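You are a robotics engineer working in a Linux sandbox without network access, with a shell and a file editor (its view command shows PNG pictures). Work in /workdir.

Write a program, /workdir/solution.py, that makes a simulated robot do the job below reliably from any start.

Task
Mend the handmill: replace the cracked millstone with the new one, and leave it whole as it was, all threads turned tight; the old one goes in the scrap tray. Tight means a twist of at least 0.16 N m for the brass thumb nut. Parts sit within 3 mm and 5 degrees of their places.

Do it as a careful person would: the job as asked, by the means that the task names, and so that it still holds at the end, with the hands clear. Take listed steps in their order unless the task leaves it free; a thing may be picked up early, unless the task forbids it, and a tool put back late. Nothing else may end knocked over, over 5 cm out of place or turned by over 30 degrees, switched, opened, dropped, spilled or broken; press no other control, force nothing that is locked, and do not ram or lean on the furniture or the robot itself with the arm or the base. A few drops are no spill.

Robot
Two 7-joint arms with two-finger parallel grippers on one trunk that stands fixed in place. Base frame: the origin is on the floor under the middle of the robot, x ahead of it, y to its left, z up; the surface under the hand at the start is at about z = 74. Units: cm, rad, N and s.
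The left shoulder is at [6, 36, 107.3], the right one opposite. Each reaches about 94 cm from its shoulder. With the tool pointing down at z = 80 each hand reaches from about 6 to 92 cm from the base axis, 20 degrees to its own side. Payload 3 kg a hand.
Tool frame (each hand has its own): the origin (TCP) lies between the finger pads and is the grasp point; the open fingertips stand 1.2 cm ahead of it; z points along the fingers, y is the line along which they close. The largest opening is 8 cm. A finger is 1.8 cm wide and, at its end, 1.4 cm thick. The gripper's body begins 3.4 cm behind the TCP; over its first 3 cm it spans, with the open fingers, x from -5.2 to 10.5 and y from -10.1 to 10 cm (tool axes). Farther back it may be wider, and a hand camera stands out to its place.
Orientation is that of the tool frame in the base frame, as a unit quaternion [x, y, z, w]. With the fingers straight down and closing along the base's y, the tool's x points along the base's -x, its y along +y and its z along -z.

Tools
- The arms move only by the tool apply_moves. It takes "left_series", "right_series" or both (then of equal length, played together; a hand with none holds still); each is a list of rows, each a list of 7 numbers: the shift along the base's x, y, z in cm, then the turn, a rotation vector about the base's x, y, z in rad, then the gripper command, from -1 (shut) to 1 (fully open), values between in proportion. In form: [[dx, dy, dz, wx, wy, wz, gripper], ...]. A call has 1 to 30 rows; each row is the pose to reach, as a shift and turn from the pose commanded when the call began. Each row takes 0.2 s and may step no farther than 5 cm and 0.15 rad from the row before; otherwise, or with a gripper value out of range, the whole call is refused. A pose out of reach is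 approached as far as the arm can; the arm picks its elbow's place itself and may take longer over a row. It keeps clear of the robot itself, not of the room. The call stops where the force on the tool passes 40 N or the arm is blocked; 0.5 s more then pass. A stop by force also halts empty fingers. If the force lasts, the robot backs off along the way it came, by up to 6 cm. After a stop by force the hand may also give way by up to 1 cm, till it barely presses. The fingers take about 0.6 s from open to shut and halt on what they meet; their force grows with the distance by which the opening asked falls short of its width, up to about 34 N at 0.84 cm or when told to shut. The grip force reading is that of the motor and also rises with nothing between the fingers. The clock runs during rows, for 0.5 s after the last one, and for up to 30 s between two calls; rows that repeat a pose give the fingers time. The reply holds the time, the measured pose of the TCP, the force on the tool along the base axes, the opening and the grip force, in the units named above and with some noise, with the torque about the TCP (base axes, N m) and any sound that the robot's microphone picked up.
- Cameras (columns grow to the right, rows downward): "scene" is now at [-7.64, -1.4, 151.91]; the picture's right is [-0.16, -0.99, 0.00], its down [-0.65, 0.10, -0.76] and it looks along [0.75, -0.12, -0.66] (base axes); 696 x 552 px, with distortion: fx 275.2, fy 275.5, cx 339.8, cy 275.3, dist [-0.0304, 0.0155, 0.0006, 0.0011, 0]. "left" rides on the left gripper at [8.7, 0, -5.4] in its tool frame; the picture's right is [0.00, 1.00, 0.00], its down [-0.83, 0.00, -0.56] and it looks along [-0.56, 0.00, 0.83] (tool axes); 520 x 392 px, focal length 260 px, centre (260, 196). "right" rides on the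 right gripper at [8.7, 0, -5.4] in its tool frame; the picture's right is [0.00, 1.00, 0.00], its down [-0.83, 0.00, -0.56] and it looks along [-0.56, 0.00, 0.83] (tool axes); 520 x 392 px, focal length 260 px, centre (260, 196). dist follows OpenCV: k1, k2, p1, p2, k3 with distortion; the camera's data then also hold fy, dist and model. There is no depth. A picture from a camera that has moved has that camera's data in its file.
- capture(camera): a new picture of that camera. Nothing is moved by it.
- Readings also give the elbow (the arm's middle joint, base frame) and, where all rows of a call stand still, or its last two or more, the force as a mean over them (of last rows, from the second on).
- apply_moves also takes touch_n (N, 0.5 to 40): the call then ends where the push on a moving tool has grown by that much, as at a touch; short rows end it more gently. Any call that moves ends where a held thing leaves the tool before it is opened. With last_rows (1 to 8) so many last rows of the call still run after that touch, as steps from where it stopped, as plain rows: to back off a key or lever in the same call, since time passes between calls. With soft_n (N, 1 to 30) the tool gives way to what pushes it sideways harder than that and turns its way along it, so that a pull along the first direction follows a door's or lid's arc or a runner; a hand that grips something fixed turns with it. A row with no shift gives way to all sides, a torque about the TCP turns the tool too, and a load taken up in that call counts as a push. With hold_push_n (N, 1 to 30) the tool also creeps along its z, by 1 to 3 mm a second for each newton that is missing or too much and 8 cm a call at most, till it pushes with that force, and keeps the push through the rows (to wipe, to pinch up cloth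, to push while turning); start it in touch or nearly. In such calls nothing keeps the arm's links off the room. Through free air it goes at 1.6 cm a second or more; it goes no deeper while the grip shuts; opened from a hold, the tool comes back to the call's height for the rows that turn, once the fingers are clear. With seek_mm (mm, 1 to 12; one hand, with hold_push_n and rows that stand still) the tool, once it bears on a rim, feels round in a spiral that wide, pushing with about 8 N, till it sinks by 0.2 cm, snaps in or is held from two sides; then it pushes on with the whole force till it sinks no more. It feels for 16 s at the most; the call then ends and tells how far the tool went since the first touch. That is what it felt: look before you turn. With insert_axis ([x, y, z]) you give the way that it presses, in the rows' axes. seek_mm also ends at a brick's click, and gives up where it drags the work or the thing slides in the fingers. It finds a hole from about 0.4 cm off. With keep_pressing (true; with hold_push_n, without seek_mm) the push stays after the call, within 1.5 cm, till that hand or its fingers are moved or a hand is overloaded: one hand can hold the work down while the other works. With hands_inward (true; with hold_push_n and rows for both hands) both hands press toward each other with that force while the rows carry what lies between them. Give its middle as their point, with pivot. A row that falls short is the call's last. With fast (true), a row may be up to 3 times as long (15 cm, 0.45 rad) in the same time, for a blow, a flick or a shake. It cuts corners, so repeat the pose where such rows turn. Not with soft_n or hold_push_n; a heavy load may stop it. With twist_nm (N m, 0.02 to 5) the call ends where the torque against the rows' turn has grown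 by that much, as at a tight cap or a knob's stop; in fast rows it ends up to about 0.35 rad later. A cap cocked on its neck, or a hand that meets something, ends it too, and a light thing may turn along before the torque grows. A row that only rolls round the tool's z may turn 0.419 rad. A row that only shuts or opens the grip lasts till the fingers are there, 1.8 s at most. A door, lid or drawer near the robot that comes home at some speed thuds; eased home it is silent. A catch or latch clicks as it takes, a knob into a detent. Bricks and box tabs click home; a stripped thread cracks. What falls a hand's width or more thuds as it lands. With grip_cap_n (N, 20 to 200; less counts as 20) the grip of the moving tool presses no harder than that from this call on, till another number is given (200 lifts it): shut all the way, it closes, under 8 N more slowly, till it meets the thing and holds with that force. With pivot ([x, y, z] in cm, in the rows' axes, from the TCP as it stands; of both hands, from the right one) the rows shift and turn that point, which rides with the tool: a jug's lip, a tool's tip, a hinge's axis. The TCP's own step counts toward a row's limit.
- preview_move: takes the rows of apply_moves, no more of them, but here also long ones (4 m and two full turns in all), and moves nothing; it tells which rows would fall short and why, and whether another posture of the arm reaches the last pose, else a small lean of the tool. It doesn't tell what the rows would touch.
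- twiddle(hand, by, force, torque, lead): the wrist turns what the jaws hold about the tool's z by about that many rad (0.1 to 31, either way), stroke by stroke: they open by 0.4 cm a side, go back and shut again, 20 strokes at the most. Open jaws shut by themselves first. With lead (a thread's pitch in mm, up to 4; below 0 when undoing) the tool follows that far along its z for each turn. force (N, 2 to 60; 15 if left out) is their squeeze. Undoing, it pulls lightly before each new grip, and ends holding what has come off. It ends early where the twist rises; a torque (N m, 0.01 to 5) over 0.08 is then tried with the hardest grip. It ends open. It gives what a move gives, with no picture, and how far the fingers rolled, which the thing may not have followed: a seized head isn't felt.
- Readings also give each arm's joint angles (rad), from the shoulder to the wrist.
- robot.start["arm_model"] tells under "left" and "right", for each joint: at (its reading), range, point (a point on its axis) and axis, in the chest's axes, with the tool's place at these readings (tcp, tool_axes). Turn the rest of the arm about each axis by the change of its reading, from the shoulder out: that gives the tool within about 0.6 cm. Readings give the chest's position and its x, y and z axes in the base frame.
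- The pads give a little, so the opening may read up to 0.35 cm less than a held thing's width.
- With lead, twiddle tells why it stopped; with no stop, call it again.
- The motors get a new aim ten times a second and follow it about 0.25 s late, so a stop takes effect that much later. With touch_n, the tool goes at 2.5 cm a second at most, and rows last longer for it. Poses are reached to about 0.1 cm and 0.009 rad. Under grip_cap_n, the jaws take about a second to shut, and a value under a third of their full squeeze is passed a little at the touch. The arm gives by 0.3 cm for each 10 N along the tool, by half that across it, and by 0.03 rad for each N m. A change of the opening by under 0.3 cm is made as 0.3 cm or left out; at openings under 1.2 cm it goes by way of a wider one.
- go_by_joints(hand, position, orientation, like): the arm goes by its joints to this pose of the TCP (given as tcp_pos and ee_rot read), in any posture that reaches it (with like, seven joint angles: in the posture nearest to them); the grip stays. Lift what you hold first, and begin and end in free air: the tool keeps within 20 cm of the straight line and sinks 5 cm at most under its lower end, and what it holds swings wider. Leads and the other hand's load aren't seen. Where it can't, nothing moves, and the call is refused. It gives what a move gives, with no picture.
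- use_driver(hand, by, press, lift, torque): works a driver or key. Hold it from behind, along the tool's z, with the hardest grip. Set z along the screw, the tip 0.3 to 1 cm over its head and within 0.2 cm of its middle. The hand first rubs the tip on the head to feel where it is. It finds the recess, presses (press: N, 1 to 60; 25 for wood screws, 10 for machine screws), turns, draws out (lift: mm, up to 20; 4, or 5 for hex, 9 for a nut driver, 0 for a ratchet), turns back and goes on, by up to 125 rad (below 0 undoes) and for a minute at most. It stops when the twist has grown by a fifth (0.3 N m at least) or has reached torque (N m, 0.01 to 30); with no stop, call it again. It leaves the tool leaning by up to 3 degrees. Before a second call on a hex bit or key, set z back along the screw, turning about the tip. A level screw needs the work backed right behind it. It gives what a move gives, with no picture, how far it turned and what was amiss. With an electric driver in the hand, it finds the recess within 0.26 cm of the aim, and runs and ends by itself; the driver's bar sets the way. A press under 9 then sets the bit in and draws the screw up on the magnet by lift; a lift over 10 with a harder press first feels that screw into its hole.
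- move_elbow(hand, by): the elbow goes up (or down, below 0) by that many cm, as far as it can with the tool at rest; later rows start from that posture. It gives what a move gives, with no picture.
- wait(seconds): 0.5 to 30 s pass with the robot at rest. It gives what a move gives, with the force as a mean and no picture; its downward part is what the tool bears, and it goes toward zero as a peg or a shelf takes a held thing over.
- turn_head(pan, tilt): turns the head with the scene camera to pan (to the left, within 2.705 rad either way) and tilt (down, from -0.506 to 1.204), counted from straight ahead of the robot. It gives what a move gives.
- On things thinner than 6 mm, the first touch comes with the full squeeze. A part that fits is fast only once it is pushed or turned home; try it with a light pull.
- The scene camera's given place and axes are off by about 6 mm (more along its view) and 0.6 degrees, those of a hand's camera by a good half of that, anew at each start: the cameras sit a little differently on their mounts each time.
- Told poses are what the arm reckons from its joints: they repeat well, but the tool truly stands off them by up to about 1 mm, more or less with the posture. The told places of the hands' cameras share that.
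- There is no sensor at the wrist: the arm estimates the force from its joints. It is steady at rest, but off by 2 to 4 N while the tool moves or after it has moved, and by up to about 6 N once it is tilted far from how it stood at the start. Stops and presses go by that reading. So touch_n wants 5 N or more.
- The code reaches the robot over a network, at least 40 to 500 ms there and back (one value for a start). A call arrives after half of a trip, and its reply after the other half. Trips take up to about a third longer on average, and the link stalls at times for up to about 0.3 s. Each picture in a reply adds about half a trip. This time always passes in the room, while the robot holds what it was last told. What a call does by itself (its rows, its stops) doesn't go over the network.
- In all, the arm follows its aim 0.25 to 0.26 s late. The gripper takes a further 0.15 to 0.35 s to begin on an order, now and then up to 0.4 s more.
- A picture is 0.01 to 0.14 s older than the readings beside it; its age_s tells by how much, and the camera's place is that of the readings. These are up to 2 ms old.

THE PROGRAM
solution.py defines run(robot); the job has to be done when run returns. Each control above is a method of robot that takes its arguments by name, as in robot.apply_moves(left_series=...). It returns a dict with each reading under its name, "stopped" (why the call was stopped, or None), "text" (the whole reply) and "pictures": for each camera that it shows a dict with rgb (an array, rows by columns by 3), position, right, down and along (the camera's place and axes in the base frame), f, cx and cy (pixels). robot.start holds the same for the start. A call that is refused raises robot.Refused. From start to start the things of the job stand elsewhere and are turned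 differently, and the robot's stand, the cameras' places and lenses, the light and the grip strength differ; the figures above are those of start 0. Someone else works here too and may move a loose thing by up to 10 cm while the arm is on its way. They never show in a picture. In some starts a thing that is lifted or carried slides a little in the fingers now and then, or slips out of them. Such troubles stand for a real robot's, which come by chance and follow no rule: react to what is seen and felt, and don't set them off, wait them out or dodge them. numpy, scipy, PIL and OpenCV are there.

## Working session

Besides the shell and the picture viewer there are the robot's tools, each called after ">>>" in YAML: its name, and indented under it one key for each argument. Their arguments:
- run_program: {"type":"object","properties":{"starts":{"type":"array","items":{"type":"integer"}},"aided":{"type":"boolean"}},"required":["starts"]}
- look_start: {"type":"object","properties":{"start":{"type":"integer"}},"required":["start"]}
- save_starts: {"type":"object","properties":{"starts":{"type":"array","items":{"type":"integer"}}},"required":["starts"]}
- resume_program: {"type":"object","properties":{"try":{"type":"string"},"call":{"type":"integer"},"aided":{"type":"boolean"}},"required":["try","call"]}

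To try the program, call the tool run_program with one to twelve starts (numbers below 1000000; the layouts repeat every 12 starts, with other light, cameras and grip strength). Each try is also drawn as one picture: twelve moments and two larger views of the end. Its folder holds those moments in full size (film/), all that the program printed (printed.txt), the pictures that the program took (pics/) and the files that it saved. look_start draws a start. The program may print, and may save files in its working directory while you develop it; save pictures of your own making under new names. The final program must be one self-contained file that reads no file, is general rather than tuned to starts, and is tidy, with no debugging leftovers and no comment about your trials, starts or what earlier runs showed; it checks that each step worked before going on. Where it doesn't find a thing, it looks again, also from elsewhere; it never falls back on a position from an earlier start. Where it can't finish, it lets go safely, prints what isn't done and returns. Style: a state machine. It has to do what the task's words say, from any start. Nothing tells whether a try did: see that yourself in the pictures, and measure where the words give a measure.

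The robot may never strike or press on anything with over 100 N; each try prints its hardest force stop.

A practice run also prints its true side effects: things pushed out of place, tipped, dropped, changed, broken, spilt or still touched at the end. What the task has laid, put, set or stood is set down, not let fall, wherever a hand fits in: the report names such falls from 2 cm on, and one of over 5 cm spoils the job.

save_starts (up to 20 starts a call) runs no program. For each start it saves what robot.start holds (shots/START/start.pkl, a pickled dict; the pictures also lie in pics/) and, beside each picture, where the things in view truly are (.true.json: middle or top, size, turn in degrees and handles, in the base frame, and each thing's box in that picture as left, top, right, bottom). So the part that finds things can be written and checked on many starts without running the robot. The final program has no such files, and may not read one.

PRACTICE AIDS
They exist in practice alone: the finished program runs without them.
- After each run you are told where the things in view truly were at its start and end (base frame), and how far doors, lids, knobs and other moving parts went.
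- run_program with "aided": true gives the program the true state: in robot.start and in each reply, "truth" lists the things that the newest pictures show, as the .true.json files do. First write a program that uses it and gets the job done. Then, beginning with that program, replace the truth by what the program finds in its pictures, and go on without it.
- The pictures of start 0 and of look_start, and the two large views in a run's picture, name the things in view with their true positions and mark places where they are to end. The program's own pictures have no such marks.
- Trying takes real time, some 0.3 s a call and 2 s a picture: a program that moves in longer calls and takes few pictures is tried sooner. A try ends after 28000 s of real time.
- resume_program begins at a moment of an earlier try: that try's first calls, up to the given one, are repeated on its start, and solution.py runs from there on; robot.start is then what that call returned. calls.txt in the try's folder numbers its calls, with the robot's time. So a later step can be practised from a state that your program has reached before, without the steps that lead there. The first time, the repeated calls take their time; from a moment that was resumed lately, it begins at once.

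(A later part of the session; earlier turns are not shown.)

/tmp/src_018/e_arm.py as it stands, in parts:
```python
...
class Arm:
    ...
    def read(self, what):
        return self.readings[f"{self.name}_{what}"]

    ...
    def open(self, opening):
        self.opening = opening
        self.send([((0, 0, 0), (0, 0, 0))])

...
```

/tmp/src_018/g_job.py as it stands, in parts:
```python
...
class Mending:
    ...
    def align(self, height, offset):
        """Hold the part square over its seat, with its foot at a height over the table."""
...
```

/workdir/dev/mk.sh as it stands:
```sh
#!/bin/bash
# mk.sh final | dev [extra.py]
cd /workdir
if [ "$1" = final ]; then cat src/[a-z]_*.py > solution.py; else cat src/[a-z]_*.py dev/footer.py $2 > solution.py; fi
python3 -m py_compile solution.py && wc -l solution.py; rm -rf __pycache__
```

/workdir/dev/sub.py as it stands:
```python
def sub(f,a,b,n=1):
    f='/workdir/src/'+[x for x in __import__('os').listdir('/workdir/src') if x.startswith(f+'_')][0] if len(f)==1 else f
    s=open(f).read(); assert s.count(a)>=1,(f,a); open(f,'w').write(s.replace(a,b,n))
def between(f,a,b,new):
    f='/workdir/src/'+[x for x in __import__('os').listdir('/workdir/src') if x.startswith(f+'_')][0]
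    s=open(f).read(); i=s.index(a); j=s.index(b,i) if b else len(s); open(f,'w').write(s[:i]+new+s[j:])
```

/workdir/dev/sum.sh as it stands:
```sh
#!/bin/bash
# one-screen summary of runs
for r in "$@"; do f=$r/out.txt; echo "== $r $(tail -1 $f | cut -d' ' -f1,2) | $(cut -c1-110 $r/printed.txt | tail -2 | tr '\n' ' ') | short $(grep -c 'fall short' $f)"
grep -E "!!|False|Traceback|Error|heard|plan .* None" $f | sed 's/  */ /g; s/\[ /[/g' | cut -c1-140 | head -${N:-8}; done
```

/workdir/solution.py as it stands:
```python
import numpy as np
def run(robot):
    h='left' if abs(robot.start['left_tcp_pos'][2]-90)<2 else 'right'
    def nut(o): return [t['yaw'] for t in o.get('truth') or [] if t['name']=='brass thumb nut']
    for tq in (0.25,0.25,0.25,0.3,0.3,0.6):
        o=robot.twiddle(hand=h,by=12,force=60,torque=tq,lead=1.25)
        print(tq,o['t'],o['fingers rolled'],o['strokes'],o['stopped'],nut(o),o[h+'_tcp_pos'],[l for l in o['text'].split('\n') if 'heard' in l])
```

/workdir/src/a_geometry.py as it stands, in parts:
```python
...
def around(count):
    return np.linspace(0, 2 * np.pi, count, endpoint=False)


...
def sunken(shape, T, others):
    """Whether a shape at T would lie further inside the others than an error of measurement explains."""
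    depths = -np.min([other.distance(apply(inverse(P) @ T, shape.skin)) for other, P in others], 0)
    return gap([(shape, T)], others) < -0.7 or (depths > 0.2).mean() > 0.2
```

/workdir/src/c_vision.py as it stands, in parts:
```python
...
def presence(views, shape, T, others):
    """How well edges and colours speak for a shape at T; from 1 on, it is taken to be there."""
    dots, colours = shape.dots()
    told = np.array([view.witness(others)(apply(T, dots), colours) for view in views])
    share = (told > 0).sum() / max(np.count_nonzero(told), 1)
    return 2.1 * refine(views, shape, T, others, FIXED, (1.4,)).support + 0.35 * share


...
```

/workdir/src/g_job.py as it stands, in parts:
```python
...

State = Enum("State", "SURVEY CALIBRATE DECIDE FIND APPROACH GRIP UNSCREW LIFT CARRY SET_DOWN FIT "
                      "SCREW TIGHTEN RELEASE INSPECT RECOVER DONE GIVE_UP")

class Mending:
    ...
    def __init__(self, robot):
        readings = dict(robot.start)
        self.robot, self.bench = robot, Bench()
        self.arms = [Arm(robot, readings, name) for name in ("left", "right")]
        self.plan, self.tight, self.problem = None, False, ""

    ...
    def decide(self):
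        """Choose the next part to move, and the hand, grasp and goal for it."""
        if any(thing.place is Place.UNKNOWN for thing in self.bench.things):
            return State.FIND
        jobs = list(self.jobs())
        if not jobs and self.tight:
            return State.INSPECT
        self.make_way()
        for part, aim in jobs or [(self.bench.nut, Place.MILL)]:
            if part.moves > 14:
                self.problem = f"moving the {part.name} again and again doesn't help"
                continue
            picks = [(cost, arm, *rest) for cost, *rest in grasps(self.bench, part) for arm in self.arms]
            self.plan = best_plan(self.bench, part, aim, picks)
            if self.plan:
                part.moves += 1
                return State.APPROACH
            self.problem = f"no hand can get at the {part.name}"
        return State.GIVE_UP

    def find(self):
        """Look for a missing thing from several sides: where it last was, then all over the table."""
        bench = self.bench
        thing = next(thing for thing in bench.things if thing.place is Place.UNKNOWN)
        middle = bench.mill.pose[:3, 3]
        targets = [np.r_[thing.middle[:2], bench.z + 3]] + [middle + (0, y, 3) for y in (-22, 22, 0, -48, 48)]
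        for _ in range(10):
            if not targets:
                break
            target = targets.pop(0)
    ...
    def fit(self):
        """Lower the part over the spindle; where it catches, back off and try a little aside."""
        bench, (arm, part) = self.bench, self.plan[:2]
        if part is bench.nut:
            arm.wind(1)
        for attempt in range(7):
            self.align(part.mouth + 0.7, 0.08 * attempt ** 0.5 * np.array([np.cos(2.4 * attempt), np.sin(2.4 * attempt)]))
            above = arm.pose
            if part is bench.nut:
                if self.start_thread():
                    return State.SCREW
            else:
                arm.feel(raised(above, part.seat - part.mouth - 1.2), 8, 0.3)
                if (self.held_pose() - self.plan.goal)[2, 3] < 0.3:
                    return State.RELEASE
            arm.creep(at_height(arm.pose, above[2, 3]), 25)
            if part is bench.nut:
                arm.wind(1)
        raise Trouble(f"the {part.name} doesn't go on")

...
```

```bash
cd /workdir && python3 - <<'E'
exec(open('dev/sub.py').read())
sub('g','''            self.problem = f"no hand can get at the {part.name}"
        return State.GIVE_UP
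''','''            self.problem = f"no hand can get at the {part.name}"
        return State.DOUBT

    def doubt(self):
        """With no move left, have the stray parts looked at afresh before giving up."""
        astray, self.doubts = self.bench.at(Place.ASTRAY), self.doubts + 1
        if not astray or self.doubts > 3:
            return State.GIVE_UP
        for part in astray:
            part.place = Place.UNKNOWN
        return State.FIND
''')
sub('g','''"SURVEY CALIBRATE DECIDE FIND APPROACH GRIP UNSCREW LIFT CARRY SET_DOWN FIT "
                      "SCREW''','''"SURVEY CALIBRATE DECIDE DOUBT FIND APPROACH GRIP UNSCREW LIFT CARRY SET_DOWN FIT "
                      "SCREW''')
sub('g','''self.plan, self.tight, self.problem = None, False, ""''','''self.plan, self.tight, self.problem, self.doubts = None, False, "", 0''')
E
cat src/a_geometry.py; awk 'length>120{print FILENAME":"FNR": "$0}' src/*.py; python3 -m pyflakes --version
```

```text
"""Mend the handmill: swap the cracked millstone for the new one.

A state machine takes the mill apart (nut, hopper, crank, old stone), lays the old stone in the
scrap tray and builds the mill up again round the new one. Things are found by their colours
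and measured by laying models of them onto the edges in the hand cameras' pictures.
Units are cm, rad, N and s.
"""
import functools
import itertools
from collections import namedtuple
from enum import Enum

import cv2
import numpy as np
from scipy import ndimage
from scipy.spatial.transform import Rotation

RANDOM = np.random.default_rng(0)
UP = np.array([0.0, 0.0, 1.0])


# ---------------------------------------------------------------- poses

def pose(shift=(0, 0, 0), turn=(0, 0, 0)):
    """A 4 x 4 pose from a shift and a rotation vector."""
    T = np.eye(4)
    T[:3, :3] = cv2.Rodrigues(np.array(turn, float))[0]
    T[:3, 3] = shift
    return T


def level(x=0.0, y=0.0, z=0.0, yaw=0.0):
    return pose((x, y, z), (0, 0, yaw))


def inverse(T):
    return np.linalg.inv(T)


def apply(T, points):
    return np.asarray(points, float) @ T[:3, :3].T + T[:3, 3]


def moved(T, shift=(0, 0, 0), turn=(0, 0, 0)):
    """T shifted, and turned about its own origin, both in the base's axes."""
    return pose(T[:3, 3] + shift, turn) @ pose(-T[:3, 3]) @ T


def raised(T, by):
    return level(z=by) @ T


def at_height(T, z):
    return raised(T, z - T[2, 3])


def difference(A, B):
    """The shift and the turn (base axes) that lead from A to B."""
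    return B[:3, 3] - A[:3, 3], Rotation.from_matrix(B[:3, :3] @ A[:3, :3].T).as_rotvec()


def norm(v):
    return np.linalg.norm(v, axis=-1)


def apart(A, B):
    return norm(A[:3, 3] - B[:3, 3])


def unit(v):
    return v / np.maximum(norm(v), 1e-9)[..., None]


def wrap(angle, period=2 * np.pi):
    return (angle + period / 2) % period - period / 2


def around(count):
    return np.linspace(0, 2 * np.pi, count, endpoint=False)


def yaw_of(T):
    return np.arctan2(T[1, 0] - T[0, 1], T[0, 0] + T[1, 1])


def tilt_of(T):
    return np.arccos(np.clip(T[2, 2], -1, 1))


def standing(T, z):
    """T set upright at a height."""
    return level(*T[:2, 3], z, yaw_of(T))


def spun_towards(T, other, period):
    """Of the poses that look like T, the one nearest to another; period 0 is for a round thing."""
    angle = yaw_of(inverse(T) @ other)
    return T @ level(yaw=angle - wrap(angle, period) if period else angle)


def tool_pose(position, yaw, lean=0.0):
    """Fingers down; at yaw 0 the camera is on the robot's side, and a lean raises it."""
    return pose(position, (0, 0, yaw)) @ pose(turn=(0, np.pi + lean, 0))


# ---------------------------------------------------------------- shapes

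WOOD, GREY, RED, BRASS, STAINED, UNKNOWN = range(6)


class Prism:
    """A convex piece between two level polygons, with another such piece as its hole."""

    def __init__(self, bottom, top, hole=None):
        self.bottom, self.top, self.hole = bottom, top, hole
        sides = unit(np.cross(np.roll(bottom, -1, 0) - bottom, top - bottom))
        self.normals = np.vstack([sides, UP, -UP])
        self.offsets = np.r_[(sides * bottom).sum(1), top[0, 2], -bottom[0, 2]]

    def distance(self, points):
        d = (self.normals @ points.T - self.offsets[:, None]).max(0)
        return d if self.hole is None else np.maximum(d, -self.hole.sideways(points))

    def sideways(self, points):
        """The distance from this piece if it had no top, as a hole has none."""
        return np.delete(self.normals @ points.T - self.offsets[:, None], -2, 0).max(0)

    def span(self, eye, rays):
        """Where rays from the eye enter and leave the piece, as parts of their length."""
        rate = self.normals @ rays.T + 1e-12
        t = (self.offsets - self.normals @ eye)[:, None] / rate
        return np.where(rate < 0, t, 0).max(0), np.where(rate > 0, t, 1).min(0).clip(max=1)

    def hit(self, eye, rays):
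        """Where rays from the eye first cut into the piece; infinite for those that don't."""
        enter, leave = self.span(eye, rays)
        graze = 0.02 / norm(rays)
        if self.hole is not None:
            a, b = self.hole.span(eye, rays)
            enter = np.where((a < enter + graze) & (a < b), np.maximum(b, enter), enter)
        return np.where(leave - np.maximum(enter, 0) > graze, enter, np.inf)

    def edges(self, eye=None):
        """Both ends of the edges; with an eye, only those that are sharp or on the outline."""
        upright = slice(None)
        if eye is not None and len(self.top) > 4:
            facing = self.normals[:-2] @ eye > self.offsets[:-2]
            upright = facing != np.roll(facing, 1)
        return (np.vstack([self.bottom, self.top, self.bottom[upright]]),
                np.vstack([np.roll(self.bottom, -1, 0), np.roll(self.top, -1, 0), self.top[upright]]))


def upright_prism(outline, z0, z1, hole=None, widen=1.0):
    corners = np.c_[outline, np.zeros(len(outline))]
    middle = corners.mean(0)
    return Prism(corners + z0 * UP, middle + widen * (corners - middle) + z1 * UP, hole)


def drum(radius, z0, z1, hole=None, x=0.0):
    """A cylinder, or with a pair of radii a cone."""
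    r0, r1 = np.broadcast_to(radius, 2)
    angles = around(int(16 + 4 * r1))
    return upright_prism(np.c_[x + r0 * np.cos(angles), r0 * np.sin(angles)], z0, z1, hole, r1 / r0)


def block(x0, x1, y0, y1, z0, z1, **more):
    return upright_prism([(x0, y0), (x1, y0), (x1, y1), (x0, y1)], z0, z1, **more)


def slab(half_x, half_y, z0, z1, hole=None, widen=1.0):
    return block(-half_x, half_x, -half_y, half_y, z0, z1, hole=hole, widen=widen)


def along(edges, spacing):
    """Evenly spread points on sets of edges, with the edges' directions."""
    starts, ends = map(np.vstack, zip(*edges))
    length = np.r_[0, np.cumsum(norm(ends - starts))]
    s = np.arange(spacing / 2, length[-1], spacing)
    i = np.searchsorted(length, s) - 1
    way = unit(ends - starts)[i]
    return starts[i] + way * (s - length[i])[:, None], way


class Shape:
    """A rigid body made of prisms, all of one colour or each of its own."""

    def __init__(self, colours, *pieces):
        self.pieces, self.colours = pieces, np.broadcast_to(colours, len(pieces))
        self.holes = list(dict.fromkeys(p.hole for p in pieces if p.hole is not None))
        corners = np.vstack([ring for p in pieces for ring in (p.bottom, p.top)])
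        self.low, self.high = corners.min(0), corners.max(0)
        self.middle = (self.low + self.high) / 2
        self.radius = norm(corners - self.middle).max()
        self.skin = np.vstack([corners, along([p.edges() for p in (*pieces, *self.holes)], 0.6)[0]])

    def dots(self, count=120):
        """Some points of the body that stand out from the table, with their colours."""
        colours = self.colours[np.argmin([abs(p.distance(self.skin)) for p in self.pieces], 0)]
        chosen = RANDOM.choice(np.flatnonzero(colours != WOOD), count)
        return self.skin[chosen], colours[chosen]

    def distance(self, points, limit=3.0):
        """About how far points lie outside the body, up to the limit; below 0 inside it."""
        d = np.full(len(points), limit)
        near = ((points > self.low - limit) & (points < self.high + limit)).all(1)
        if near.any():
            d[near] = np.min([p.distance(points[near]) for p in self.pieces], 0).clip(max=limit)
        return d

    def hit(self, eye, rays):
        """Where rays from the eye first cut into the body, and its colour there."""
        t = np.full((len(self.pieces), len(rays)), np.inf)
        near = norm(np.cross(unit(rays), self.middle - eye)) <= self.radius
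        if near.any():
            t[:, near] = [p.hit(eye, rays[near]) for p in self.pieces]
        return t.min(0), self.colours[t.argmin(0)]

    def hides(self, eye, points):
        return np.isfinite(self.hit(eye, points - eye)[0])

    def edges(self, eye, spacing):
        """Points and directions of the edges that can be seen from the eye."""
        points, ways = along([p.edges(eye) for p in (*self.pieces, *self.holes)], spacing)
        seen = ~self.hides(eye, points)
        return points[seen], ways[seen]

    def aspects(self):
        """Directions all round the body, and for each the ends of 64 short bits of the edges seen from there."""
        directions, bits = unit(RANDOM.normal(size=(300, 3))), []
        for direction in directions:
            points, ways = self.edges(self.middle + (25 + self.radius) * direction, self.radius / 10)
            some = np.linspace(0, len(points) - 1, 64).astype(int)
            bits.append(np.vstack([points[some], points[some] + 0.01 * ways[some]]))
        return directions, np.array(bits)


def lying(goal, shape, turn):
    """An upright pose turned about the shape's middle, so that its lowest point stays on the ground."""
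    P = moved(goal @ pose(shape.middle), turn=turn) @ pose(-shape.middle)
    return raised(P, goal[2, 3] - apply(P, shape.skin)[:, 2].min())


def gap(these, those):
    """The least distance between two sets of (shape, pose) pairs, up to 3 cm."""
    least = 3.0
    for (a, A), (b, B) in itertools.product(these, those):
        if norm(apply(A, a.middle) - apply(B, b.middle)) < a.radius + b.radius + least:
            T = inverse(B) @ A
            least = min(least, b.distance(apply(T, a.skin)).min(), a.distance(apply(inverse(T), b.skin)).min())
    return least


def sunken(shape, T, others):
    """Whether a shape at T would lie further inside the others than an error of measurement explains."""
    depths = -np.min([other.distance(apply(inverse(P) @ T, shape.skin)) for other, P in others], 0)
    return gap([(shape, T)], others) < -0.7 or (depths > 0.2).mean() > 0.2


src/d_bench.py:202:         if presence([view], thing.shape, T, scene) > 1 - 0.2 * astray and not (astray and sunken(thing.shape, T, scene)):
src/f_plan.py:28:         for turn, lean, back, aside in itertools.product(around(2), 0.2 * np.arange(-2, 3), (0.6, 0.95), (-0.3, -0.15, 0, 0.15)):
src/g_job.py:341:             self.align(part.mouth + 0.7, 0.08 * attempt ** 0.5 * np.array([np.cos(2.4 * attempt), np.sin(2.4 * attempt)]))
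python3.13: No module named pyflakes
```

```bash
cd /workdir && python3 - <<'E'
exec(open('dev/sub.py').read())
sub('d','''        if presence([view], thing.shape, T, scene) > 1 - 0.2 * astray and not (astray and sunken(thing.shape, T, scene)):
''','''        seen = presence([view], thing.shape, T, scene) > (0.8 if astray else 1)
        if seen and not (astray and sunken(thing.shape, T, scene)):
''')
sub('f','''        for turn, lean, back, aside in itertools.product(around(2), 0.2 * np.arange(-2, 3), (0.6, 0.95), (-0.3, -0.15, 0, 0.15)):
''','''        leans, asides = (-0.4, -0.2, 0, 0.2, 0.4), (-0.3, -0.15, 0, 0.15)
        for turn, lean, back, aside in itertools.product(around(2), leans, (0.6, 0.95), asides):
''')
sub('g','''            self.align(part.mouth + 0.7, 0.08 * attempt ** 0.5 * np.array([np.cos(2.4 * attempt), np.sin(2.4 * attempt)]))
''','''            spiral = 0.08 * attempt ** 0.5 * np.array([np.cos(2.4 * attempt), np.sin(2.4 * attempt)])
            self.align(part.mouth + 0.7, spiral)
''')
E
dev/mk.sh dev; df -h /workdir | tail -1; free -m | head -2
```

```text
1645 solution.py
/dev/vda        252G  5.2G   77G   7% /
               total        used        free      shared  buff/cache   available
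Mem:            3984         344        3654          13         219        3640
```

>>> run_program:
  starts: [300,301,302,303,304,305,306,307,308,309]

```text
start 300: the program ran to its end; ended at 592 s after 296 calls; force stops 0; side effects: none; picture: runs/024_start300/film.png
truly, at the start (base frame, cm): new millstone middle [83.9, 13.8, 76.2], turned 167.0 degrees; wooden handmill crank middle [73.0, -8.0, 84.9], turned -90.0 degrees; tin handmill hopper middle [73.0, -5.0, 85.8], turned -90.0 degrees; brass thumb nut middle [73.0, -5.0, 89.7], turned -90.0 degrees; cracked millstone middle [73.0, -5.0, 81.2], turned -90.0 degrees; scrap top [73.3, -29.3, 74.4], turned -84.0 degrees; scrap tray middle [73.3, -29.3, 75.3], turned -84.0 degrees
truly, at the end (base frame, cm): new millstone middle [73.0, -5.1, 81.2], turned -180.0 degrees; wooden handmill crank middle [73.1, -8.0, 84.9], turned -90.0 degrees; tin handmill hopper middle [73.1, -5.0, 85.8], turned -91.0 degrees; brass thumb nut middle [73.0, -5.0, 89.7], turned -134.0 degrees; cracked millstone middle [73.1, -29.2, 76.6], turned -107.0 degrees; scrap top [73.3, -29.3, 74.4], turned -84.0 degrees; scrap tray middle [73.3, -29.3, 75.3], turned -84.0 degrees
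The mill is whole and tight with the new stone in it; the cracked one is in the scrap tray.

start 301: the program ran to its end; ended at 588 s after 307 calls; force stops 0; side effects: none; picture: runs/024_start301/film.png
truly, at the start (base frame, cm): new millstone middle [75.7, 37.1, 76.2], turned 8.0 degrees; wooden handmill crank middle [73.0, 7.0, 84.9], turned -90.0 degrees; tin handmill hopper middle [73.0, 10.0, 85.8], turned -90.0 degrees; brass thumb nut middle [73.0, 10.0, 89.7], turned -90.0 degrees; cracked millstone middle [73.0, 10.0, 81.2], turned -90.0 degrees; scrap top [81.2, -20.4, 74.4], turned -95.0 degrees; scrap tray middle [81.2, -20.4, 75.3], turned -95.0 degrees
truly, at the end (base frame, cm): new millstone middle [73.0, 9.9, 81.2], turned -90.0 degrees; wooden handmill crank middle [73.0, 7.0, 84.9], turned -90.0 degrees; tin handmill hopper middle [73.0, 10.0, 85.8], turned -89.0 degrees; brass thumb nut middle [73.0, 10.0, 89.7], turned -62.0 degrees; cracked millstone middle [80.9, -20.4, 76.6], turned -118.0 degrees; scrap top [81.2, -20.4, 74.4], turned -95.0 degrees
The mill is whole and tight with the new stone in it; the cracked one is in the scrap tray.

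start 302: the program ran to its end; ended at 691 s after 314 calls; force stops 0; side effects: none; picture: runs/024_start302/film.png
truly, at the start (base frame, cm): new millstone middle [65.1, 21.5, 76.2], turned 154.0 degrees; wooden handmill crank middle [73.0, -3.0, 84.9], turned -90.0 degrees; tin handmill hopper middle [73.0, 0.0, 85.8], turned -90.0 degrees; brass thumb nut middle [73.0, 0.0, 89.7], turned -90.0 degrees; cracked millstone middle [73.0, 0.0, 81.2], turned -90.0 degrees; scrap top [76.7, -25.0, 74.4], turned -117.0 degrees
truly, at the end (base frame, cm): new millstone middle [72.9, 0.0, 81.2], turned 0.0 degrees; wooden handmill crank middle [72.9, -3.0, 84.9], turned -90.0 degrees; tin handmill hopper middle [73.0, 0.0, 85.8], turned -90.0 degrees; brass thumb nut middle [73.0, 0.0, 89.7], turned 5.0 degrees; cracked millstone middle [76.6, -25.0, 76.6], turned -117.0 degrees; scrap top [76.7, -25.0, 74.4], turned -117.0 degrees
The mill is whole and tight with the new stone in it; the cracked one is in the scrap tray.

start 303: the program ran to its end; ended at 690 s after 319 calls; force stops 0; side effects: none; picture: runs/024_start303/film.png
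truly, at the start (base frame, cm): new millstone middle [73.1, 25.9, 76.2], turned -154.0 degrees; wooden handmill crank middle [73.0, -3.0, 84.9], turned -90.0 degrees; tin handmill hopper middle [73.0, 0.0, 85.8], turned -90.0 degrees; brass thumb nut middle [73.0, 0.0, 89.7], turned -90.0 degrees; cracked millstone middle [73.0, 0.0, 81.2], turned -90.0 degrees; scrap top [78.0, -21.7, 74.4], turned -87.0 degrees
truly, at the end (base frame, cm): new millstone middle [73.0, 0.0, 81.2], turned 180.0 degrees; wooden handmill crank middle [72.9, -2.9, 84.9], turned -90.0 degrees; tin handmill hopper middle [73.0, 0.0, 85.8], turned -90.0 degrees; brass thumb nut middle [73.0, 0.0, 89.7], turned -66.0 degrees; cracked millstone middle [77.9, -21.8, 76.6], turned -110.0 degrees; scrap top [78.0, -21.7, 74.4], turned -87.0 degrees
The mill is whole and tight with the new stone in it; the cracked one is in the scrap tray.

start 304: the program ran to its end; ended at 618 s after 303 calls; force stops 0; side effects: none; picture: runs/024_start304/film.png
truly, at the start (base frame, cm): new millstone middle [67.0, 22.8, 76.2], turned -60.0 degrees; wooden handmill crank middle [73.0, -3.0, 84.9], turned -90.0 degrees; tin handmill hopper middle [73.0, 0.0, 85.8], turned -90.0 degrees; brass thumb nut middle [73.0, 0.0, 89.7], turned -90.0 degrees; cracked millstone middle [73.0, 0.0, 81.2], turned -90.0 degrees; scrap top [70.7, -30.1, 74.4], turned -89.0 degrees; scrap tray middle [70.7, -30.1, 75.3], turned -89.0 degrees
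truly, at the end (base frame, cm): new millstone middle [73.0, -0.1, 81.2], turned 180.0 degrees; wooden handmill crank middle [73.0, -3.0, 84.9], turned -90.0 degrees; tin handmill hopper middle [73.0, 0.0, 85.8], turned -90.0 degrees; brass thumb nut middle [73.0, 0.0, 89.7], turned -59.0 degrees; cracked millstone middle [70.4, -29.6, 76.6], turned -111.0 degrees; scrap top [70.7, -30.1, 74.4], turned -89.0 degrees; scrap tray middle [70.7, -30.1, 75.3], turned -89.0 degrees
The mill is whole and tight with the new stone in it; the cracked one is in the scrap tray.

start 305: the program ran to its end; ended at 619 s after 302 calls; force stops 0; side effects: none; picture: runs/024_start305/film.png
truly, at the start (base frame, cm): new millstone middle [78.3, 10.0, 76.2], turned 59.0 degrees; wooden handmill crank middle [73.0, -13.0, 84.9], turned -90.0 degrees; tin handmill hopper middle [73.0, -10.0, 85.8], turned -90.0 degrees; brass thumb nut middle [73.0, -10.0, 89.7], turned -90.0 degrees; cracked millstone middle [73.0, -10.0, 81.2], turned -90.0 degrees; scrap top [73.8, -40.4, 74.4], turned -94.0 degrees; scrap tray middle [73.8, -40.4, 75.3], turned -94.0 degrees
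truly, at the end (base frame, cm): new millstone middle [73.0, -10.1, 81.2], turned 0.0 degrees; wooden handmill crank middle [73.0, -13.0, 84.9], turned -90.0 degrees; tin handmill hopper middle [73.0, -10.0, 85.8], turned -91.0 degrees; brass thumb nut middle [73.0, -10.0, 89.7], turned -63.0 degrees; cracked millstone middle [73.7, -40.3, 76.6], turned -115.0 degrees; scrap top [73.8, -40.4, 74.4], turned -94.0 degrees
The mill is whole and tight with the new stone in it; the cracked one is in the scrap tray.

start 306: the program ran to its end; ended at 685 s after 335 calls; force stops 0; side effects: none; picture: runs/024_start306/film.png
truly, at the start (base frame, cm): new millstone middle [67.4, 32.2, 76.2], turned 50.0 degrees; wooden handmill crank middle [73.0, 7.0, 84.9], turned -90.0 degrees; tin handmill hopper middle [73.0, 10.0, 85.8], turned -90.0 degrees; brass thumb nut middle [73.0, 10.0, 89.7], turned -90.0 degrees; cracked millstone middle [73.0, 10.0, 81.2], turned -90.0 degrees; scrap top [75.0, -16.7, 74.4], turned -71.0 degrees; scrap tray middle [75.0, -16.7, 75.3], turned -71.0 degrees
truly, at the end (base frame, cm): new millstone middle [73.0, 9.9, 81.2], turned -90.0 degrees; wooden handmill crank middle [72.9, 7.0, 84.9], turned -90.0 degrees; tin handmill hopper middle [73.0, 9.9, 85.8], turned -89.0 degrees; brass thumb nut middle [73.0, 10.0, 89.7], turned 10.0 degrees; cracked millstone middle [74.9, -16.7, 76.6], turned -116.0 degrees; scrap top [75.0, -16.7, 74.4], turned -71.0 degrees
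The mill is whole and tight with the new stone in it; the cracked one is in the scrap tray.

start 307: the program ran to its end; ended at 673 s after 309 calls; force stops 0; side effects: none; picture: runs/024_start307/film.png
truly, at the start (base frame, cm): new millstone middle [71.6, 25.9, 76.2], turned -49.0 degrees; wooden handmill crank middle [78.0, 2.0, 84.9], turned -90.0 degrees; tin handmill hopper middle [78.0, 5.0, 85.8], turned -90.0 degrees; brass thumb nut middle [78.0, 5.0, 89.7], turned -90.0 degrees; cracked millstone middle [78.0, 5.0, 81.2], turned -90.0 degrees; scrap top [73.5, -24.5, 74.4], turned -64.0 degrees; scrap tray middle [73.5, -24.5, 75.3], turned -64.0 degrees
truly, at the end (base frame, cm): new millstone middle [78.0, 4.9, 81.2], turned -90.0 degrees; wooden handmill crank middle [78.0, 2.1, 84.9], turned -90.0 degrees; tin handmill hopper middle [78.0, 5.0, 85.8], turned -89.0 degrees; brass thumb nut middle [78.0, 5.0, 89.7], turned -84.0 degrees; cracked millstone middle [73.3, -24.8, 76.6], turned -109.0 degrees; scrap top [73.5, -24.5, 74.4], turned -64.0 degrees; scrap tray middle [73.5, -24.5, 75.3], turned -64.0 degrees
The mill is whole and tight with the new stone in it; the cracked one is in the scrap tray.

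start 308: the program ran to its end; ended at 634 s after 293 calls; force stops 0; side effects: none; picture: runs/024_start308/film.png
truly, at the start (base frame, cm): new millstone middle [67.9, 21.0, 76.2], turned 11.0 degrees; wooden handmill crank middle [73.0, -3.0, 84.9], turned -90.0 degrees; tin handmill hopper middle [73.0, 0.0, 85.8], turned -90.0 degrees; brass thumb nut middle [73.0, 0.0, 89.7], turned -90.0 degrees; cracked millstone middle [73.0, 0.0, 81.2], turned -90.0 degrees; scrap top [67.1, -24.6, 74.4], turned -82.0 degrees; scrap tray middle [67.1, -24.6, 75.3], turned -82.0 degrees
truly, at the end (base frame, cm): new millstone middle [73.0, -0.1, 81.2], turned -90.0 degrees; wooden handmill crank middle [73.0, -3.0, 84.9], turned -90.0 degrees; tin handmill hopper middle [73.0, -0.1, 85.8], turned -89.0 degrees; brass thumb nut middle [73.0, 0.0, 89.7], turned -53.0 degrees; cracked millstone middle [67.3, -24.4, 76.6], turned -104.0 degrees; scrap top [67.1, -24.6, 74.4], turned -82.0 degrees; scrap tray middle [67.1, -24.6, 75.3], turned -82.0 degrees
The mill is whole and tight with the new stone in it; the cracked one is in the scrap tray.

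start 309: the program ran to its end; ended at 652 s after 283 calls; force stops 0; side effects: none; picture: runs/024_start309/film.png
truly, at the start (base frame, cm): new millstone middle [67.0, 29.8, 76.2], turned -54.0 degrees; wooden handmill crank middle [73.0, -3.0, 84.9], turned -90.0 degrees; tin handmill hopper middle [73.0, 0.0, 85.8], turned -90.0 degrees; brass thumb nut middle [73.0, 0.0, 89.7], turned -90.0 degrees; cracked millstone middle [73.0, 0.0, 81.2], turned -90.0 degrees; scrap top [82.2, -28.6, 74.4], turned -59.0 degrees
truly, at the end (base frame, cm): new millstone middle [72.9, -0.1, 81.2], turned 180.0 degrees; wooden handmill crank middle [73.0, -3.0, 84.9], turned -90.0 degrees; tin handmill hopper middle [73.0, -0.1, 85.8], turned -89.0 degrees; brass thumb nut middle [73.0, 0.0, 89.7], turned -59.0 degrees; cracked millstone middle [82.1, -28.4, 76.6], turned -127.0 degrees; scrap top [82.2, -28.6, 74.4], turned -59.0 degrees
The mill is whole and tight with the new stone in it; the cracked one is in the scrap tray.
```

```bash
cd /workdir; N=6 dev/sum.sh runs/024_start* | cut -c1-150 | sed 's/The mill is whole.*tray\./ok/'; grep -h twiddle runs/024_start*/out.txt | sed 's/.*rolled: //' | tr -d "']" | tr '\n' ' '; echo; cat dev/slips.py | head -30
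```

```text
== runs/024_start300 292 586 | ok  | short 0
== runs/024_start301 303 581 | ok  | short 0
== runs/024_start302 310 683 | ok  | short 0
162 337 confirm new stone False UNKNOWN sup 0.04 ag 0.25 [65.01 21.61 76.18] yaw 154.0 tilt 0.0
162 337 !! Trouble('the new stone is no longer where it was')
== runs/024_start303 315 682 | ok  | short 0
240 489 confirm thumb nut False UNKNOWN sup 0.05 ag 0.10 [73.94 -40.01 74.91] yaw -1.1 tilt 0.0
240 489 !! Trouble('the thumb nut is no longer where it was')
== runs/024_start304 299 611 | ok  | short 0
== runs/024_start305 298 612 | ok  | short 0
== runs/024_start306 331 679 | ok  | short 0
248 474 confirm thumb nut False UNKNOWN sup 0.05 ag 0.10 [79.97 28.03 74.93] yaw 91.4 tilt 0.0
248 474 !! Trouble('the thumb nut is no longer where it was')
== runs/024_start307 305 666 | ok  | short 0
== runs/024_start308 289 626 | ok  | short 0
== runs/024_start309 279 643 | ok  | short 0
7.557 0.035 6.824 0.017 6.807 0.035 6.632 0.035 6.824 0.035 6.632 0.017 6.807 0.035 6.632 0.035 6.807 0.035 6.807 0.035 
import glob,re,pickle,numpy as np
from collections import Counter
lifts=Counter()
for r in sorted(glob.glob('/workdir/runs/01[3-9]_*/out.txt')):
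    L=open(r).read().split('\n'); part=""; ev=[]; g=99
    for l in L:
        m=re.search(r'plan (.*?) (TABLE|MILL|TRAY|ASTRAY) \w+ pick \[(.*?)\].* g \[(.*?)\]',l)
        if m: part=m[1]; g=float(m[4].split()[2]); z0=float(m[3].split()[2]); g0=g
        if re.search(r' LIFT',l): t0=int(l.split()[1]); lifts[part]+=1
        if 'left the tool' in l and 'TEST' not in l and 'stop' in l and '!!' not in l:
            z=float(re.search(r'\[(.*?)\]',l)[1].split()[2]); ev.append('OUT %s g%.1f dz%.0f t%d'%(part[:7],g,z-z0,int(l.split()[1])-t0))
        m=re.search(r'held \[(.*?)\]',l)
        if m:
            h=float(m[1].split()[2])
            if h-g>0.3: ev.append('slide %s %.1f'%(part[:7],h-g))
            g=h
    if ev: print(r.split('/')[-2],'; '.join(ev[:8]))
print(lifts)
```

View /workdir/runs/024_start302/film.png

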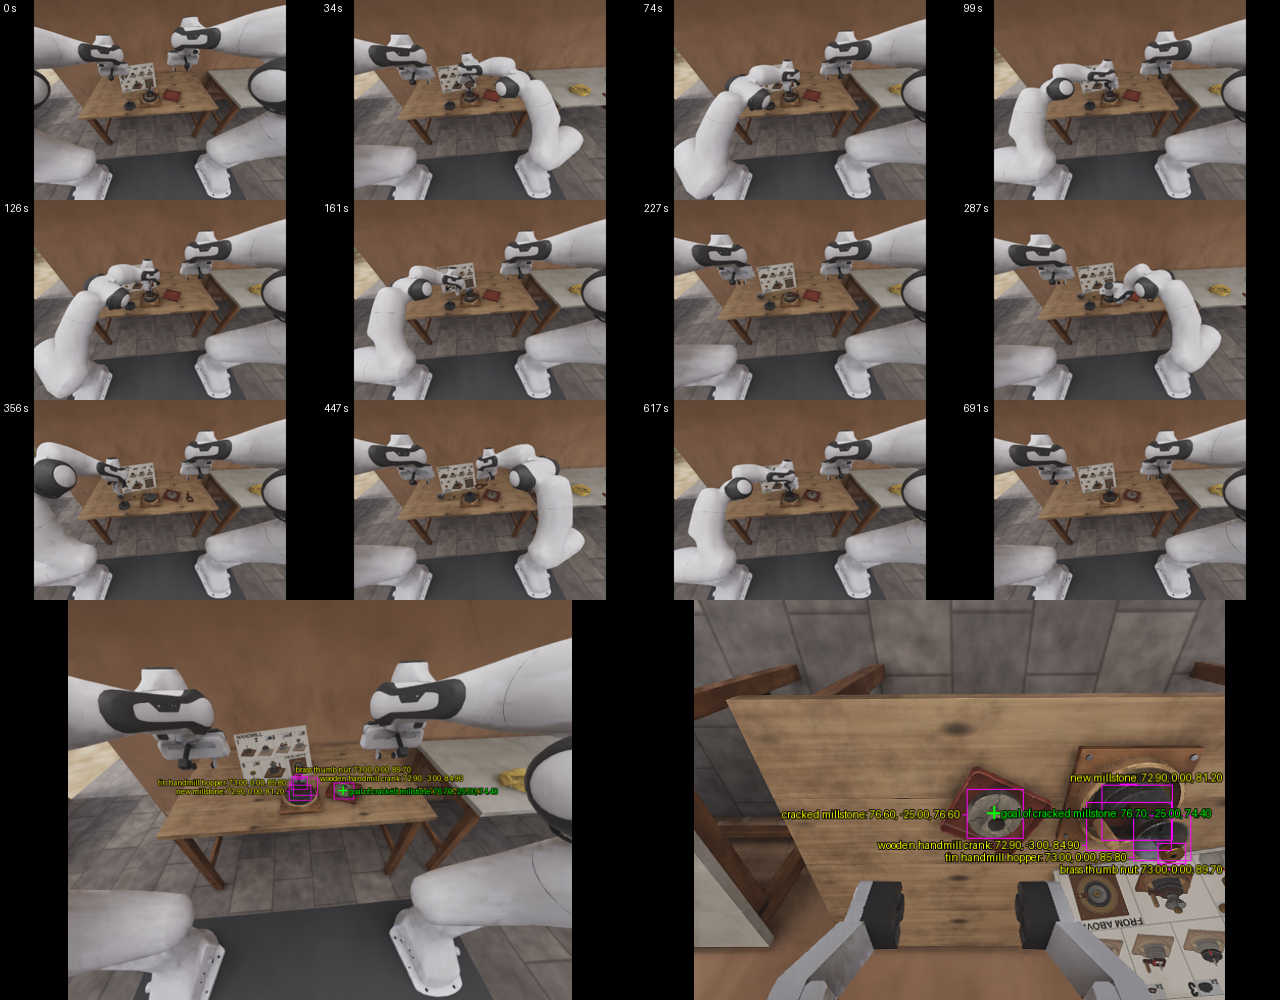

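>>> run_program:
  starts: [310,311,312,313,314,315,316,317,318,319]

```text
start 310: the program ran to its end; ended at 727 s after 324 calls; force stops 0; side effects: none; picture: runs/025_start310/film.png
truly, at the start (base frame, cm): new millstone middle [66.0, 25.4, 76.2], turned 84.0 degrees; wooden handmill crank middle [73.0, -3.0, 84.9], turned -90.0 degrees; tin handmill hopper middle [73.0, 0.0, 85.8], turned -90.0 degrees; brass thumb nut middle [73.0, 0.0, 89.7], turned -90.0 degrees; cracked millstone middle [73.0, 0.0, 81.2], turned -90.0 degrees; scrap top [72.1, -27.0, 74.4], turned -61.0 degrees; scrap tray middle [72.1, -27.0, 75.3], turned -61.0 degrees
truly, at the end (base frame, cm): new millstone middle [73.0, 0.0, 81.2], turned 0.0 degrees; wooden handmill crank middle [73.0, -2.9, 84.9], turned -90.0 degrees; tin handmill hopper middle [73.0, 0.0, 85.8], turned -89.0 degrees; brass thumb nut middle [73.0, 0.0, 89.7], turned -55.0 degrees; cracked millstone middle [72.3, -27.1, 76.6], turned -129.0 degrees; scrap top [72.1, -27.0, 74.4], turned -61.0 degrees; scrap tray middle [72.1, -27.0, 75.3], turned -61.0 degrees
The mill is whole and tight with the new stone in it; the cracked one is in the scrap tray.

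start 311: the program ran to its end; ended at 572 s after 290 calls; force stops 0; side effects: none; picture: runs/025_start311/film.png
truly, at the start (base frame, cm): new millstone middle [74.2, 33.2, 76.2], turned 133.0 degrees; wooden handmill crank middle [73.0, 2.0, 84.9], turned -90.0 degrees; tin handmill hopper middle [73.0, 5.0, 85.8], turned -90.0 degrees; brass thumb nut middle [73.0, 5.0, 89.7], turned -90.0 degrees; cracked millstone middle [73.0, 5.0, 81.2], turned -90.0 degrees; scrap top [67.0, -25.4, 74.4], turned -76.0 degrees; scrap tray middle [67.0, -25.4, 75.3], turned -76.0 degrees
truly, at the end (base frame, cm): new millstone middle [73.0, 5.0, 81.2], turned 90.0 degrees; wooden handmill crank middle [73.0, 2.0, 84.9], turned -90.0 degrees; tin handmill hopper middle [73.0, 4.9, 85.8], turned -89.0 degrees; brass thumb nut middle [73.0, 5.0, 89.7], turned -42.0 degrees; cracked millstone middle [66.8, -25.7, 76.6], turned -121.0 degrees; scrap top [67.0, -25.4, 74.4], turned -76.0 degrees; scrap tray middle [67.0, -25.4, 75.3], turned -76.0 degrees
The mill is whole and tight with the new stone in it; the cracked one is in the scrap tray.

start 312: the program ran to its end; ended at 630 s after 314 calls; force stops 0; side effects: none; picture: runs/025_start312/film.png
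truly, at the start (base frame, cm): new millstone middle [83.9, 13.8, 76.2], turned 167.0 degrees; wooden handmill crank middle [73.0, -8.0, 84.9], turned -90.0 degrees; tin handmill hopper middle [73.0, -5.0, 85.8], turned -90.0 degrees; brass thumb nut middle [73.0, -5.0, 89.7], turned -90.0 degrees; cracked millstone middle [73.0, -5.0, 81.2], turned -90.0 degrees; scrap top [73.4, -29.3, 74.4], turned -84.0 degrees
truly, at the end (base frame, cm): new millstone middle [73.0, -4.9, 81.2], turned 91.0 degrees; wooden handmill crank middle [73.1, -7.8, 84.9], turned -89.0 degrees; tin handmill hopper middle [73.0, -4.9, 85.8], turned -91.0 degrees; brass thumb nut middle [73.0, -5.0, 89.7], turned -66.0 degrees; cracked millstone middle [72.8, -29.4, 76.6], turned -129.0 degrees; scrap top [73.4, -29.3, 74.4], turned -84.0 degrees; scrap tray middle [73.4, -29.3, 75.3], turned -84.0 degrees
The mill is whole and tight with the new stone in it; the cracked one is in the scrap tray.

start 313: the program ran to its end; ended at 575 s after 294 calls; force stops 0; side effects: none; picture: runs/025_start313/film.png
truly, at the start (base frame, cm): new millstone middle [75.7, 37.1, 76.2], turned 8.0 degrees; wooden handmill crank middle [73.0, 7.0, 84.9], turned -90.0 degrees; tin handmill hopper middle [73.0, 10.0, 85.8], turned -90.0 degrees; brass thumb nut middle [73.0, 10.0, 89.7], turned -90.0 degrees; cracked millstone middle [73.0, 10.0, 81.2], turned -90.0 degrees; scrap top [81.2, -20.4, 74.4], turned -95.0 degrees
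truly, at the end (base frame, cm): new millstone middle [73.0, 9.9, 81.2], turned -90.0 degrees; wooden handmill crank middle [73.0, 7.0, 84.9], turned -90.0 degrees; tin handmill hopper middle [73.1, 9.9, 85.8], turned -88.0 degrees; brass thumb nut middle [73.0, 10.0, 89.7], turned -50.0 degrees; cracked millstone middle [81.1, -21.0, 76.6], turned -117.0 degrees; scrap top [81.2, -20.4, 74.4], turned -95.0 degrees
The mill is whole and tight with the new stone in it; the cracked one is in the scrap tray.

start 314: the program ran to its end; ended at 637 s after 305 calls; force stops 0; side effects: none; picture: runs/025_start314/film.png
truly, at the start (base frame, cm): new millstone middle [65.1, 21.5, 76.2], turned 154.0 degrees; wooden handmill crank middle [73.0, -3.0, 84.9], turned -90.0 degrees; tin handmill hopper middle [73.0, 0.0, 85.8], turned -90.0 degrees; brass thumb nut middle [73.0, 0.0, 89.7], turned -90.0 degrees; cracked millstone middle [73.0, 0.0, 81.2], turned -90.0 degrees; scrap top [76.7, -25.0, 74.4], turned -117.0 degrees; scrap tray middle [76.7, -25.0, 75.3], turned -117.0 degrees
truly, at the end (base frame, cm): new millstone middle [72.9, -0.1, 81.2], turned 90.0 degrees; wooden handmill crank middle [73.0, -3.0, 84.9], turned -90.0 degrees; tin handmill hopper middle [73.0, 0.0, 85.8], turned -91.0 degrees; brass thumb nut middle [73.0, 0.0, 89.7], turned 0.0 degrees; cracked millstone middle [76.0, -24.7, 76.6], turned -117.0 degrees; scrap top [76.7, -25.0, 74.4], turned -117.0 degrees
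The mill is whole and tight with the new stone in it; the cracked one is in the scrap tray.

start 315: the program ran to its end; ended at 624 s after 309 calls; force stops 0; side effects: none; picture: runs/025_start315/film.png
truly, at the start (base frame, cm): new millstone middle [73.1, 25.9, 76.2], turned -154.0 degrees; wooden handmill crank middle [73.0, -3.0, 84.9], turned -90.0 degrees; tin handmill hopper middle [73.0, 0.0, 85.8], turned -90.0 degrees; brass thumb nut middle [73.0, 0.0, 89.7], turned -90.0 degrees; cracked millstone middle [73.0, 0.0, 81.2], turned -90.0 degrees; scrap top [78.0, -21.7, 74.4], turned -87.0 degrees
truly, at the end (base frame, cm): new millstone middle [72.9, 0.0, 81.2], turned 180.0 degrees; wooden handmill crank middle [73.0, -2.9, 84.9], turned -90.0 degrees; tin handmill hopper middle [73.0, -0.1, 85.8], turned -90.0 degrees; brass thumb nut middle [73.0, 0.0, 89.7], turned -57.0 degrees; cracked millstone middle [78.8, -21.2, 76.6], turned -110.0 degrees; scrap top [78.0, -21.7, 74.4], turned -87.0 degrees
The mill is whole and tight with the new stone in it; the cracked one is in the scrap tray.

start 316: the program ran to its end; ended at 632 s after 308 calls; force stops 0; side effects: none; picture: runs/025_start316/film.png
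truly, at the start (base frame, cm): new millstone middle [67.0, 22.8, 76.2], turned -60.0 degrees; wooden handmill crank middle [73.0, -3.0, 84.9], turned -90.0 degrees; tin handmill hopper middle [73.0, 0.0, 85.8], turned -90.0 degrees; brass thumb nut middle [73.0, 0.0, 89.7], turned -90.0 degrees; cracked millstone middle [73.0, 0.0, 81.2], turned -90.0 degrees; scrap top [70.7, -30.0, 74.4], turned -89.0 degrees; scrap tray middle [70.7, -30.0, 75.3], turned -89.0 degrees
truly, at the end (base frame, cm): new millstone middle [73.0, 0.0, 81.2], turned 180.0 degrees; wooden handmill crank middle [73.0, -2.9, 84.9], turned -90.0 degrees; tin handmill hopper middle [73.0, -0.1, 85.8], turned -89.0 degrees; brass thumb nut middle [73.0, 0.0, 89.7], turned -58.0 degrees; cracked millstone middle [70.5, -30.0, 76.6], turned -133.0 degrees; scrap top [70.7, -30.0, 74.4], turned -89.0 degrees; scrap tray middle [70.7, -30.0, 75.3], turned -89.0 degrees
The mill is whole and tight with the new stone in it; the cracked one is in the scrap tray.

start 317: the program ran to its end; ended at 1479 s after 975 calls; force stops 0; side effects: none; picture: runs/025_start317/film.png
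truly, at the start (base frame, cm): new millstone middle [78.3, 9.9, 76.2], turned 59.0 degrees; wooden handmill crank middle [73.0, -13.0, 84.9], turned -90.0 degrees; tin handmill hopper middle [73.0, -10.0, 85.8], turned -90.0 degrees; brass thumb nut middle [73.0, -10.0, 89.7], turned -90.0 degrees; cracked millstone middle [73.0, -10.0, 81.2], turned -90.0 degrees; scrap top [73.8, -40.4, 74.4], turned -94.0 degrees; scrap tray middle [73.8, -40.4, 75.3], turned -94.0 degrees
truly, at the end (base frame, cm): new millstone middle [73.0, -10.1, 81.2], turned 0.0 degrees; wooden handmill crank middle [73.0, -13.0, 84.9], turned -89.0 degrees; tin handmill hopper middle [73.0, -10.0, 85.8], turned -91.0 degrees; brass thumb nut middle [73.0, -10.0, 89.7], turned -96.0 degrees; cracked millstone middle [73.4, -39.7, 76.6], turned -116.0 degrees; scrap top [73.8, -40.4, 74.4], turned -94.0 degrees
The mill is whole and tight with the new stone in it; the cracked one is in the scrap tray.

start 318: the program ran to its end; ended at 585 s after 303 calls; force stops 0; side effects: none; picture: runs/025_start318/film.png
truly, at the start (base frame, cm): new millstone middle [67.4, 32.2, 76.2], turned 50.0 degrees; wooden handmill crank middle [73.0, 7.0, 84.9], turned -90.0 degrees; tin handmill hopper middle [73.0, 10.0, 85.8], turned -90.0 degrees; brass thumb nut middle [73.0, 10.0, 89.7], turned -90.0 degrees; cracked millstone middle [73.0, 10.0, 81.2], turned -90.0 degrees; scrap top [75.0, -16.7, 74.4], turned -71.0 degrees; scrap tray middle [75.0, -16.7, 75.3], turned -71.0 degrees
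truly, at the end (base frame, cm): new millstone middle [72.9, 9.9, 81.2], turned -90.0 degrees; wooden handmill crank middle [72.9, 7.0, 84.9], turned -90.0 degrees; tin handmill hopper middle [73.0, 10.0, 85.8], turned -89.0 degrees; brass thumb nut middle [73.0, 10.0, 89.7], turned -49.0 degrees; cracked millstone middle [75.5, -16.7, 76.6], turned -116.0 degrees; scrap top [75.0, -16.7, 74.4], turned -71.0 degrees
The mill is whole and tight with the new stone in it; the cracked one is in the scrap tray.

start 319: the program ran to its end; ended at 694 s after 309 calls; force stops 0; side effects: none; picture: runs/025_start319/film.png
truly, at the start (base frame, cm): new millstone middle [71.6, 25.9, 76.2], turned -49.0 degrees; wooden handmill crank middle [78.0, 2.0, 84.9], turned -90.0 degrees; tin handmill hopper middle [78.0, 5.0, 85.8], turned -90.0 degrees; brass thumb nut middle [78.0, 5.0, 89.7], turned -90.0 degrees; cracked millstone middle [78.0, 5.0, 81.2], turned -90.0 degrees; scrap top [73.5, -24.5, 74.4], turned -64.0 degrees
truly, at the end (base frame, cm): new millstone middle [78.0, 4.9, 81.2], turned -90.0 degrees; wooden handmill crank middle [78.1, 2.0, 84.9], turned -90.0 degrees; tin handmill hopper middle [78.0, 5.0, 85.8], turned -89.0 degrees; brass thumb nut middle [78.0, 5.0, 89.7], turned -81.0 degrees; cracked millstone middle [73.0, -24.5, 76.6], turned -109.0 degrees; scrap top [73.5, -24.5, 74.4], turned -64.0 degrees; scrap tray middle [73.5, -24.5, 75.3], turned -64.0 degrees
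The mill is whole and tight with the new stone in it; the cracked one is in the scrap tray.
```

```bash
cd /workdir; N=8 dev/sum.sh runs/025_start* | cut -c1-170 | sed 's/The mill is whole.*tray\./ok/'; sed -i "s/01\[3-9\]_/02[4-9]_/" dev/slips.py; python3 dev/slips.py
```

```text
== runs/025_start310 320 719 | ok  | short 0
== runs/025_start311 286 565 | ok  | short 0
== runs/025_start312 310 624 | ok  | short 0
158 303 !! Trouble('a part slipped from the fingers')
== runs/025_start313 290 568 | ok  | short 0
== runs/025_start314 301 630 | ok  | short 0
== runs/025_start315 305 616 | ok  | short 0
== runs/025_start316 304 624 | ok  | short 0
177 355 confirm crank False UNKNOWN sup 0.10 ag 0.32 [74.05 -16. 77.8 ] yaw 180.0 tilt 0.0
== runs/025_start317 971 1472 | ok  | short 0
== runs/025_start318 299 578 | ok  | short 0
== runs/025_start319 305 685 | ok  | short 0
024_start304 slide thumb n 0.5
024_start305 slide thumb n 0.3
025_start312 OUT new sto g4.0 dz2 t2
025_start319 slide thumb n 0.5
Counter({'thumb nut': 40, 'hopper': 40, 'crank': 40, 'new stone': 21, 'cracked stone': 20})
```

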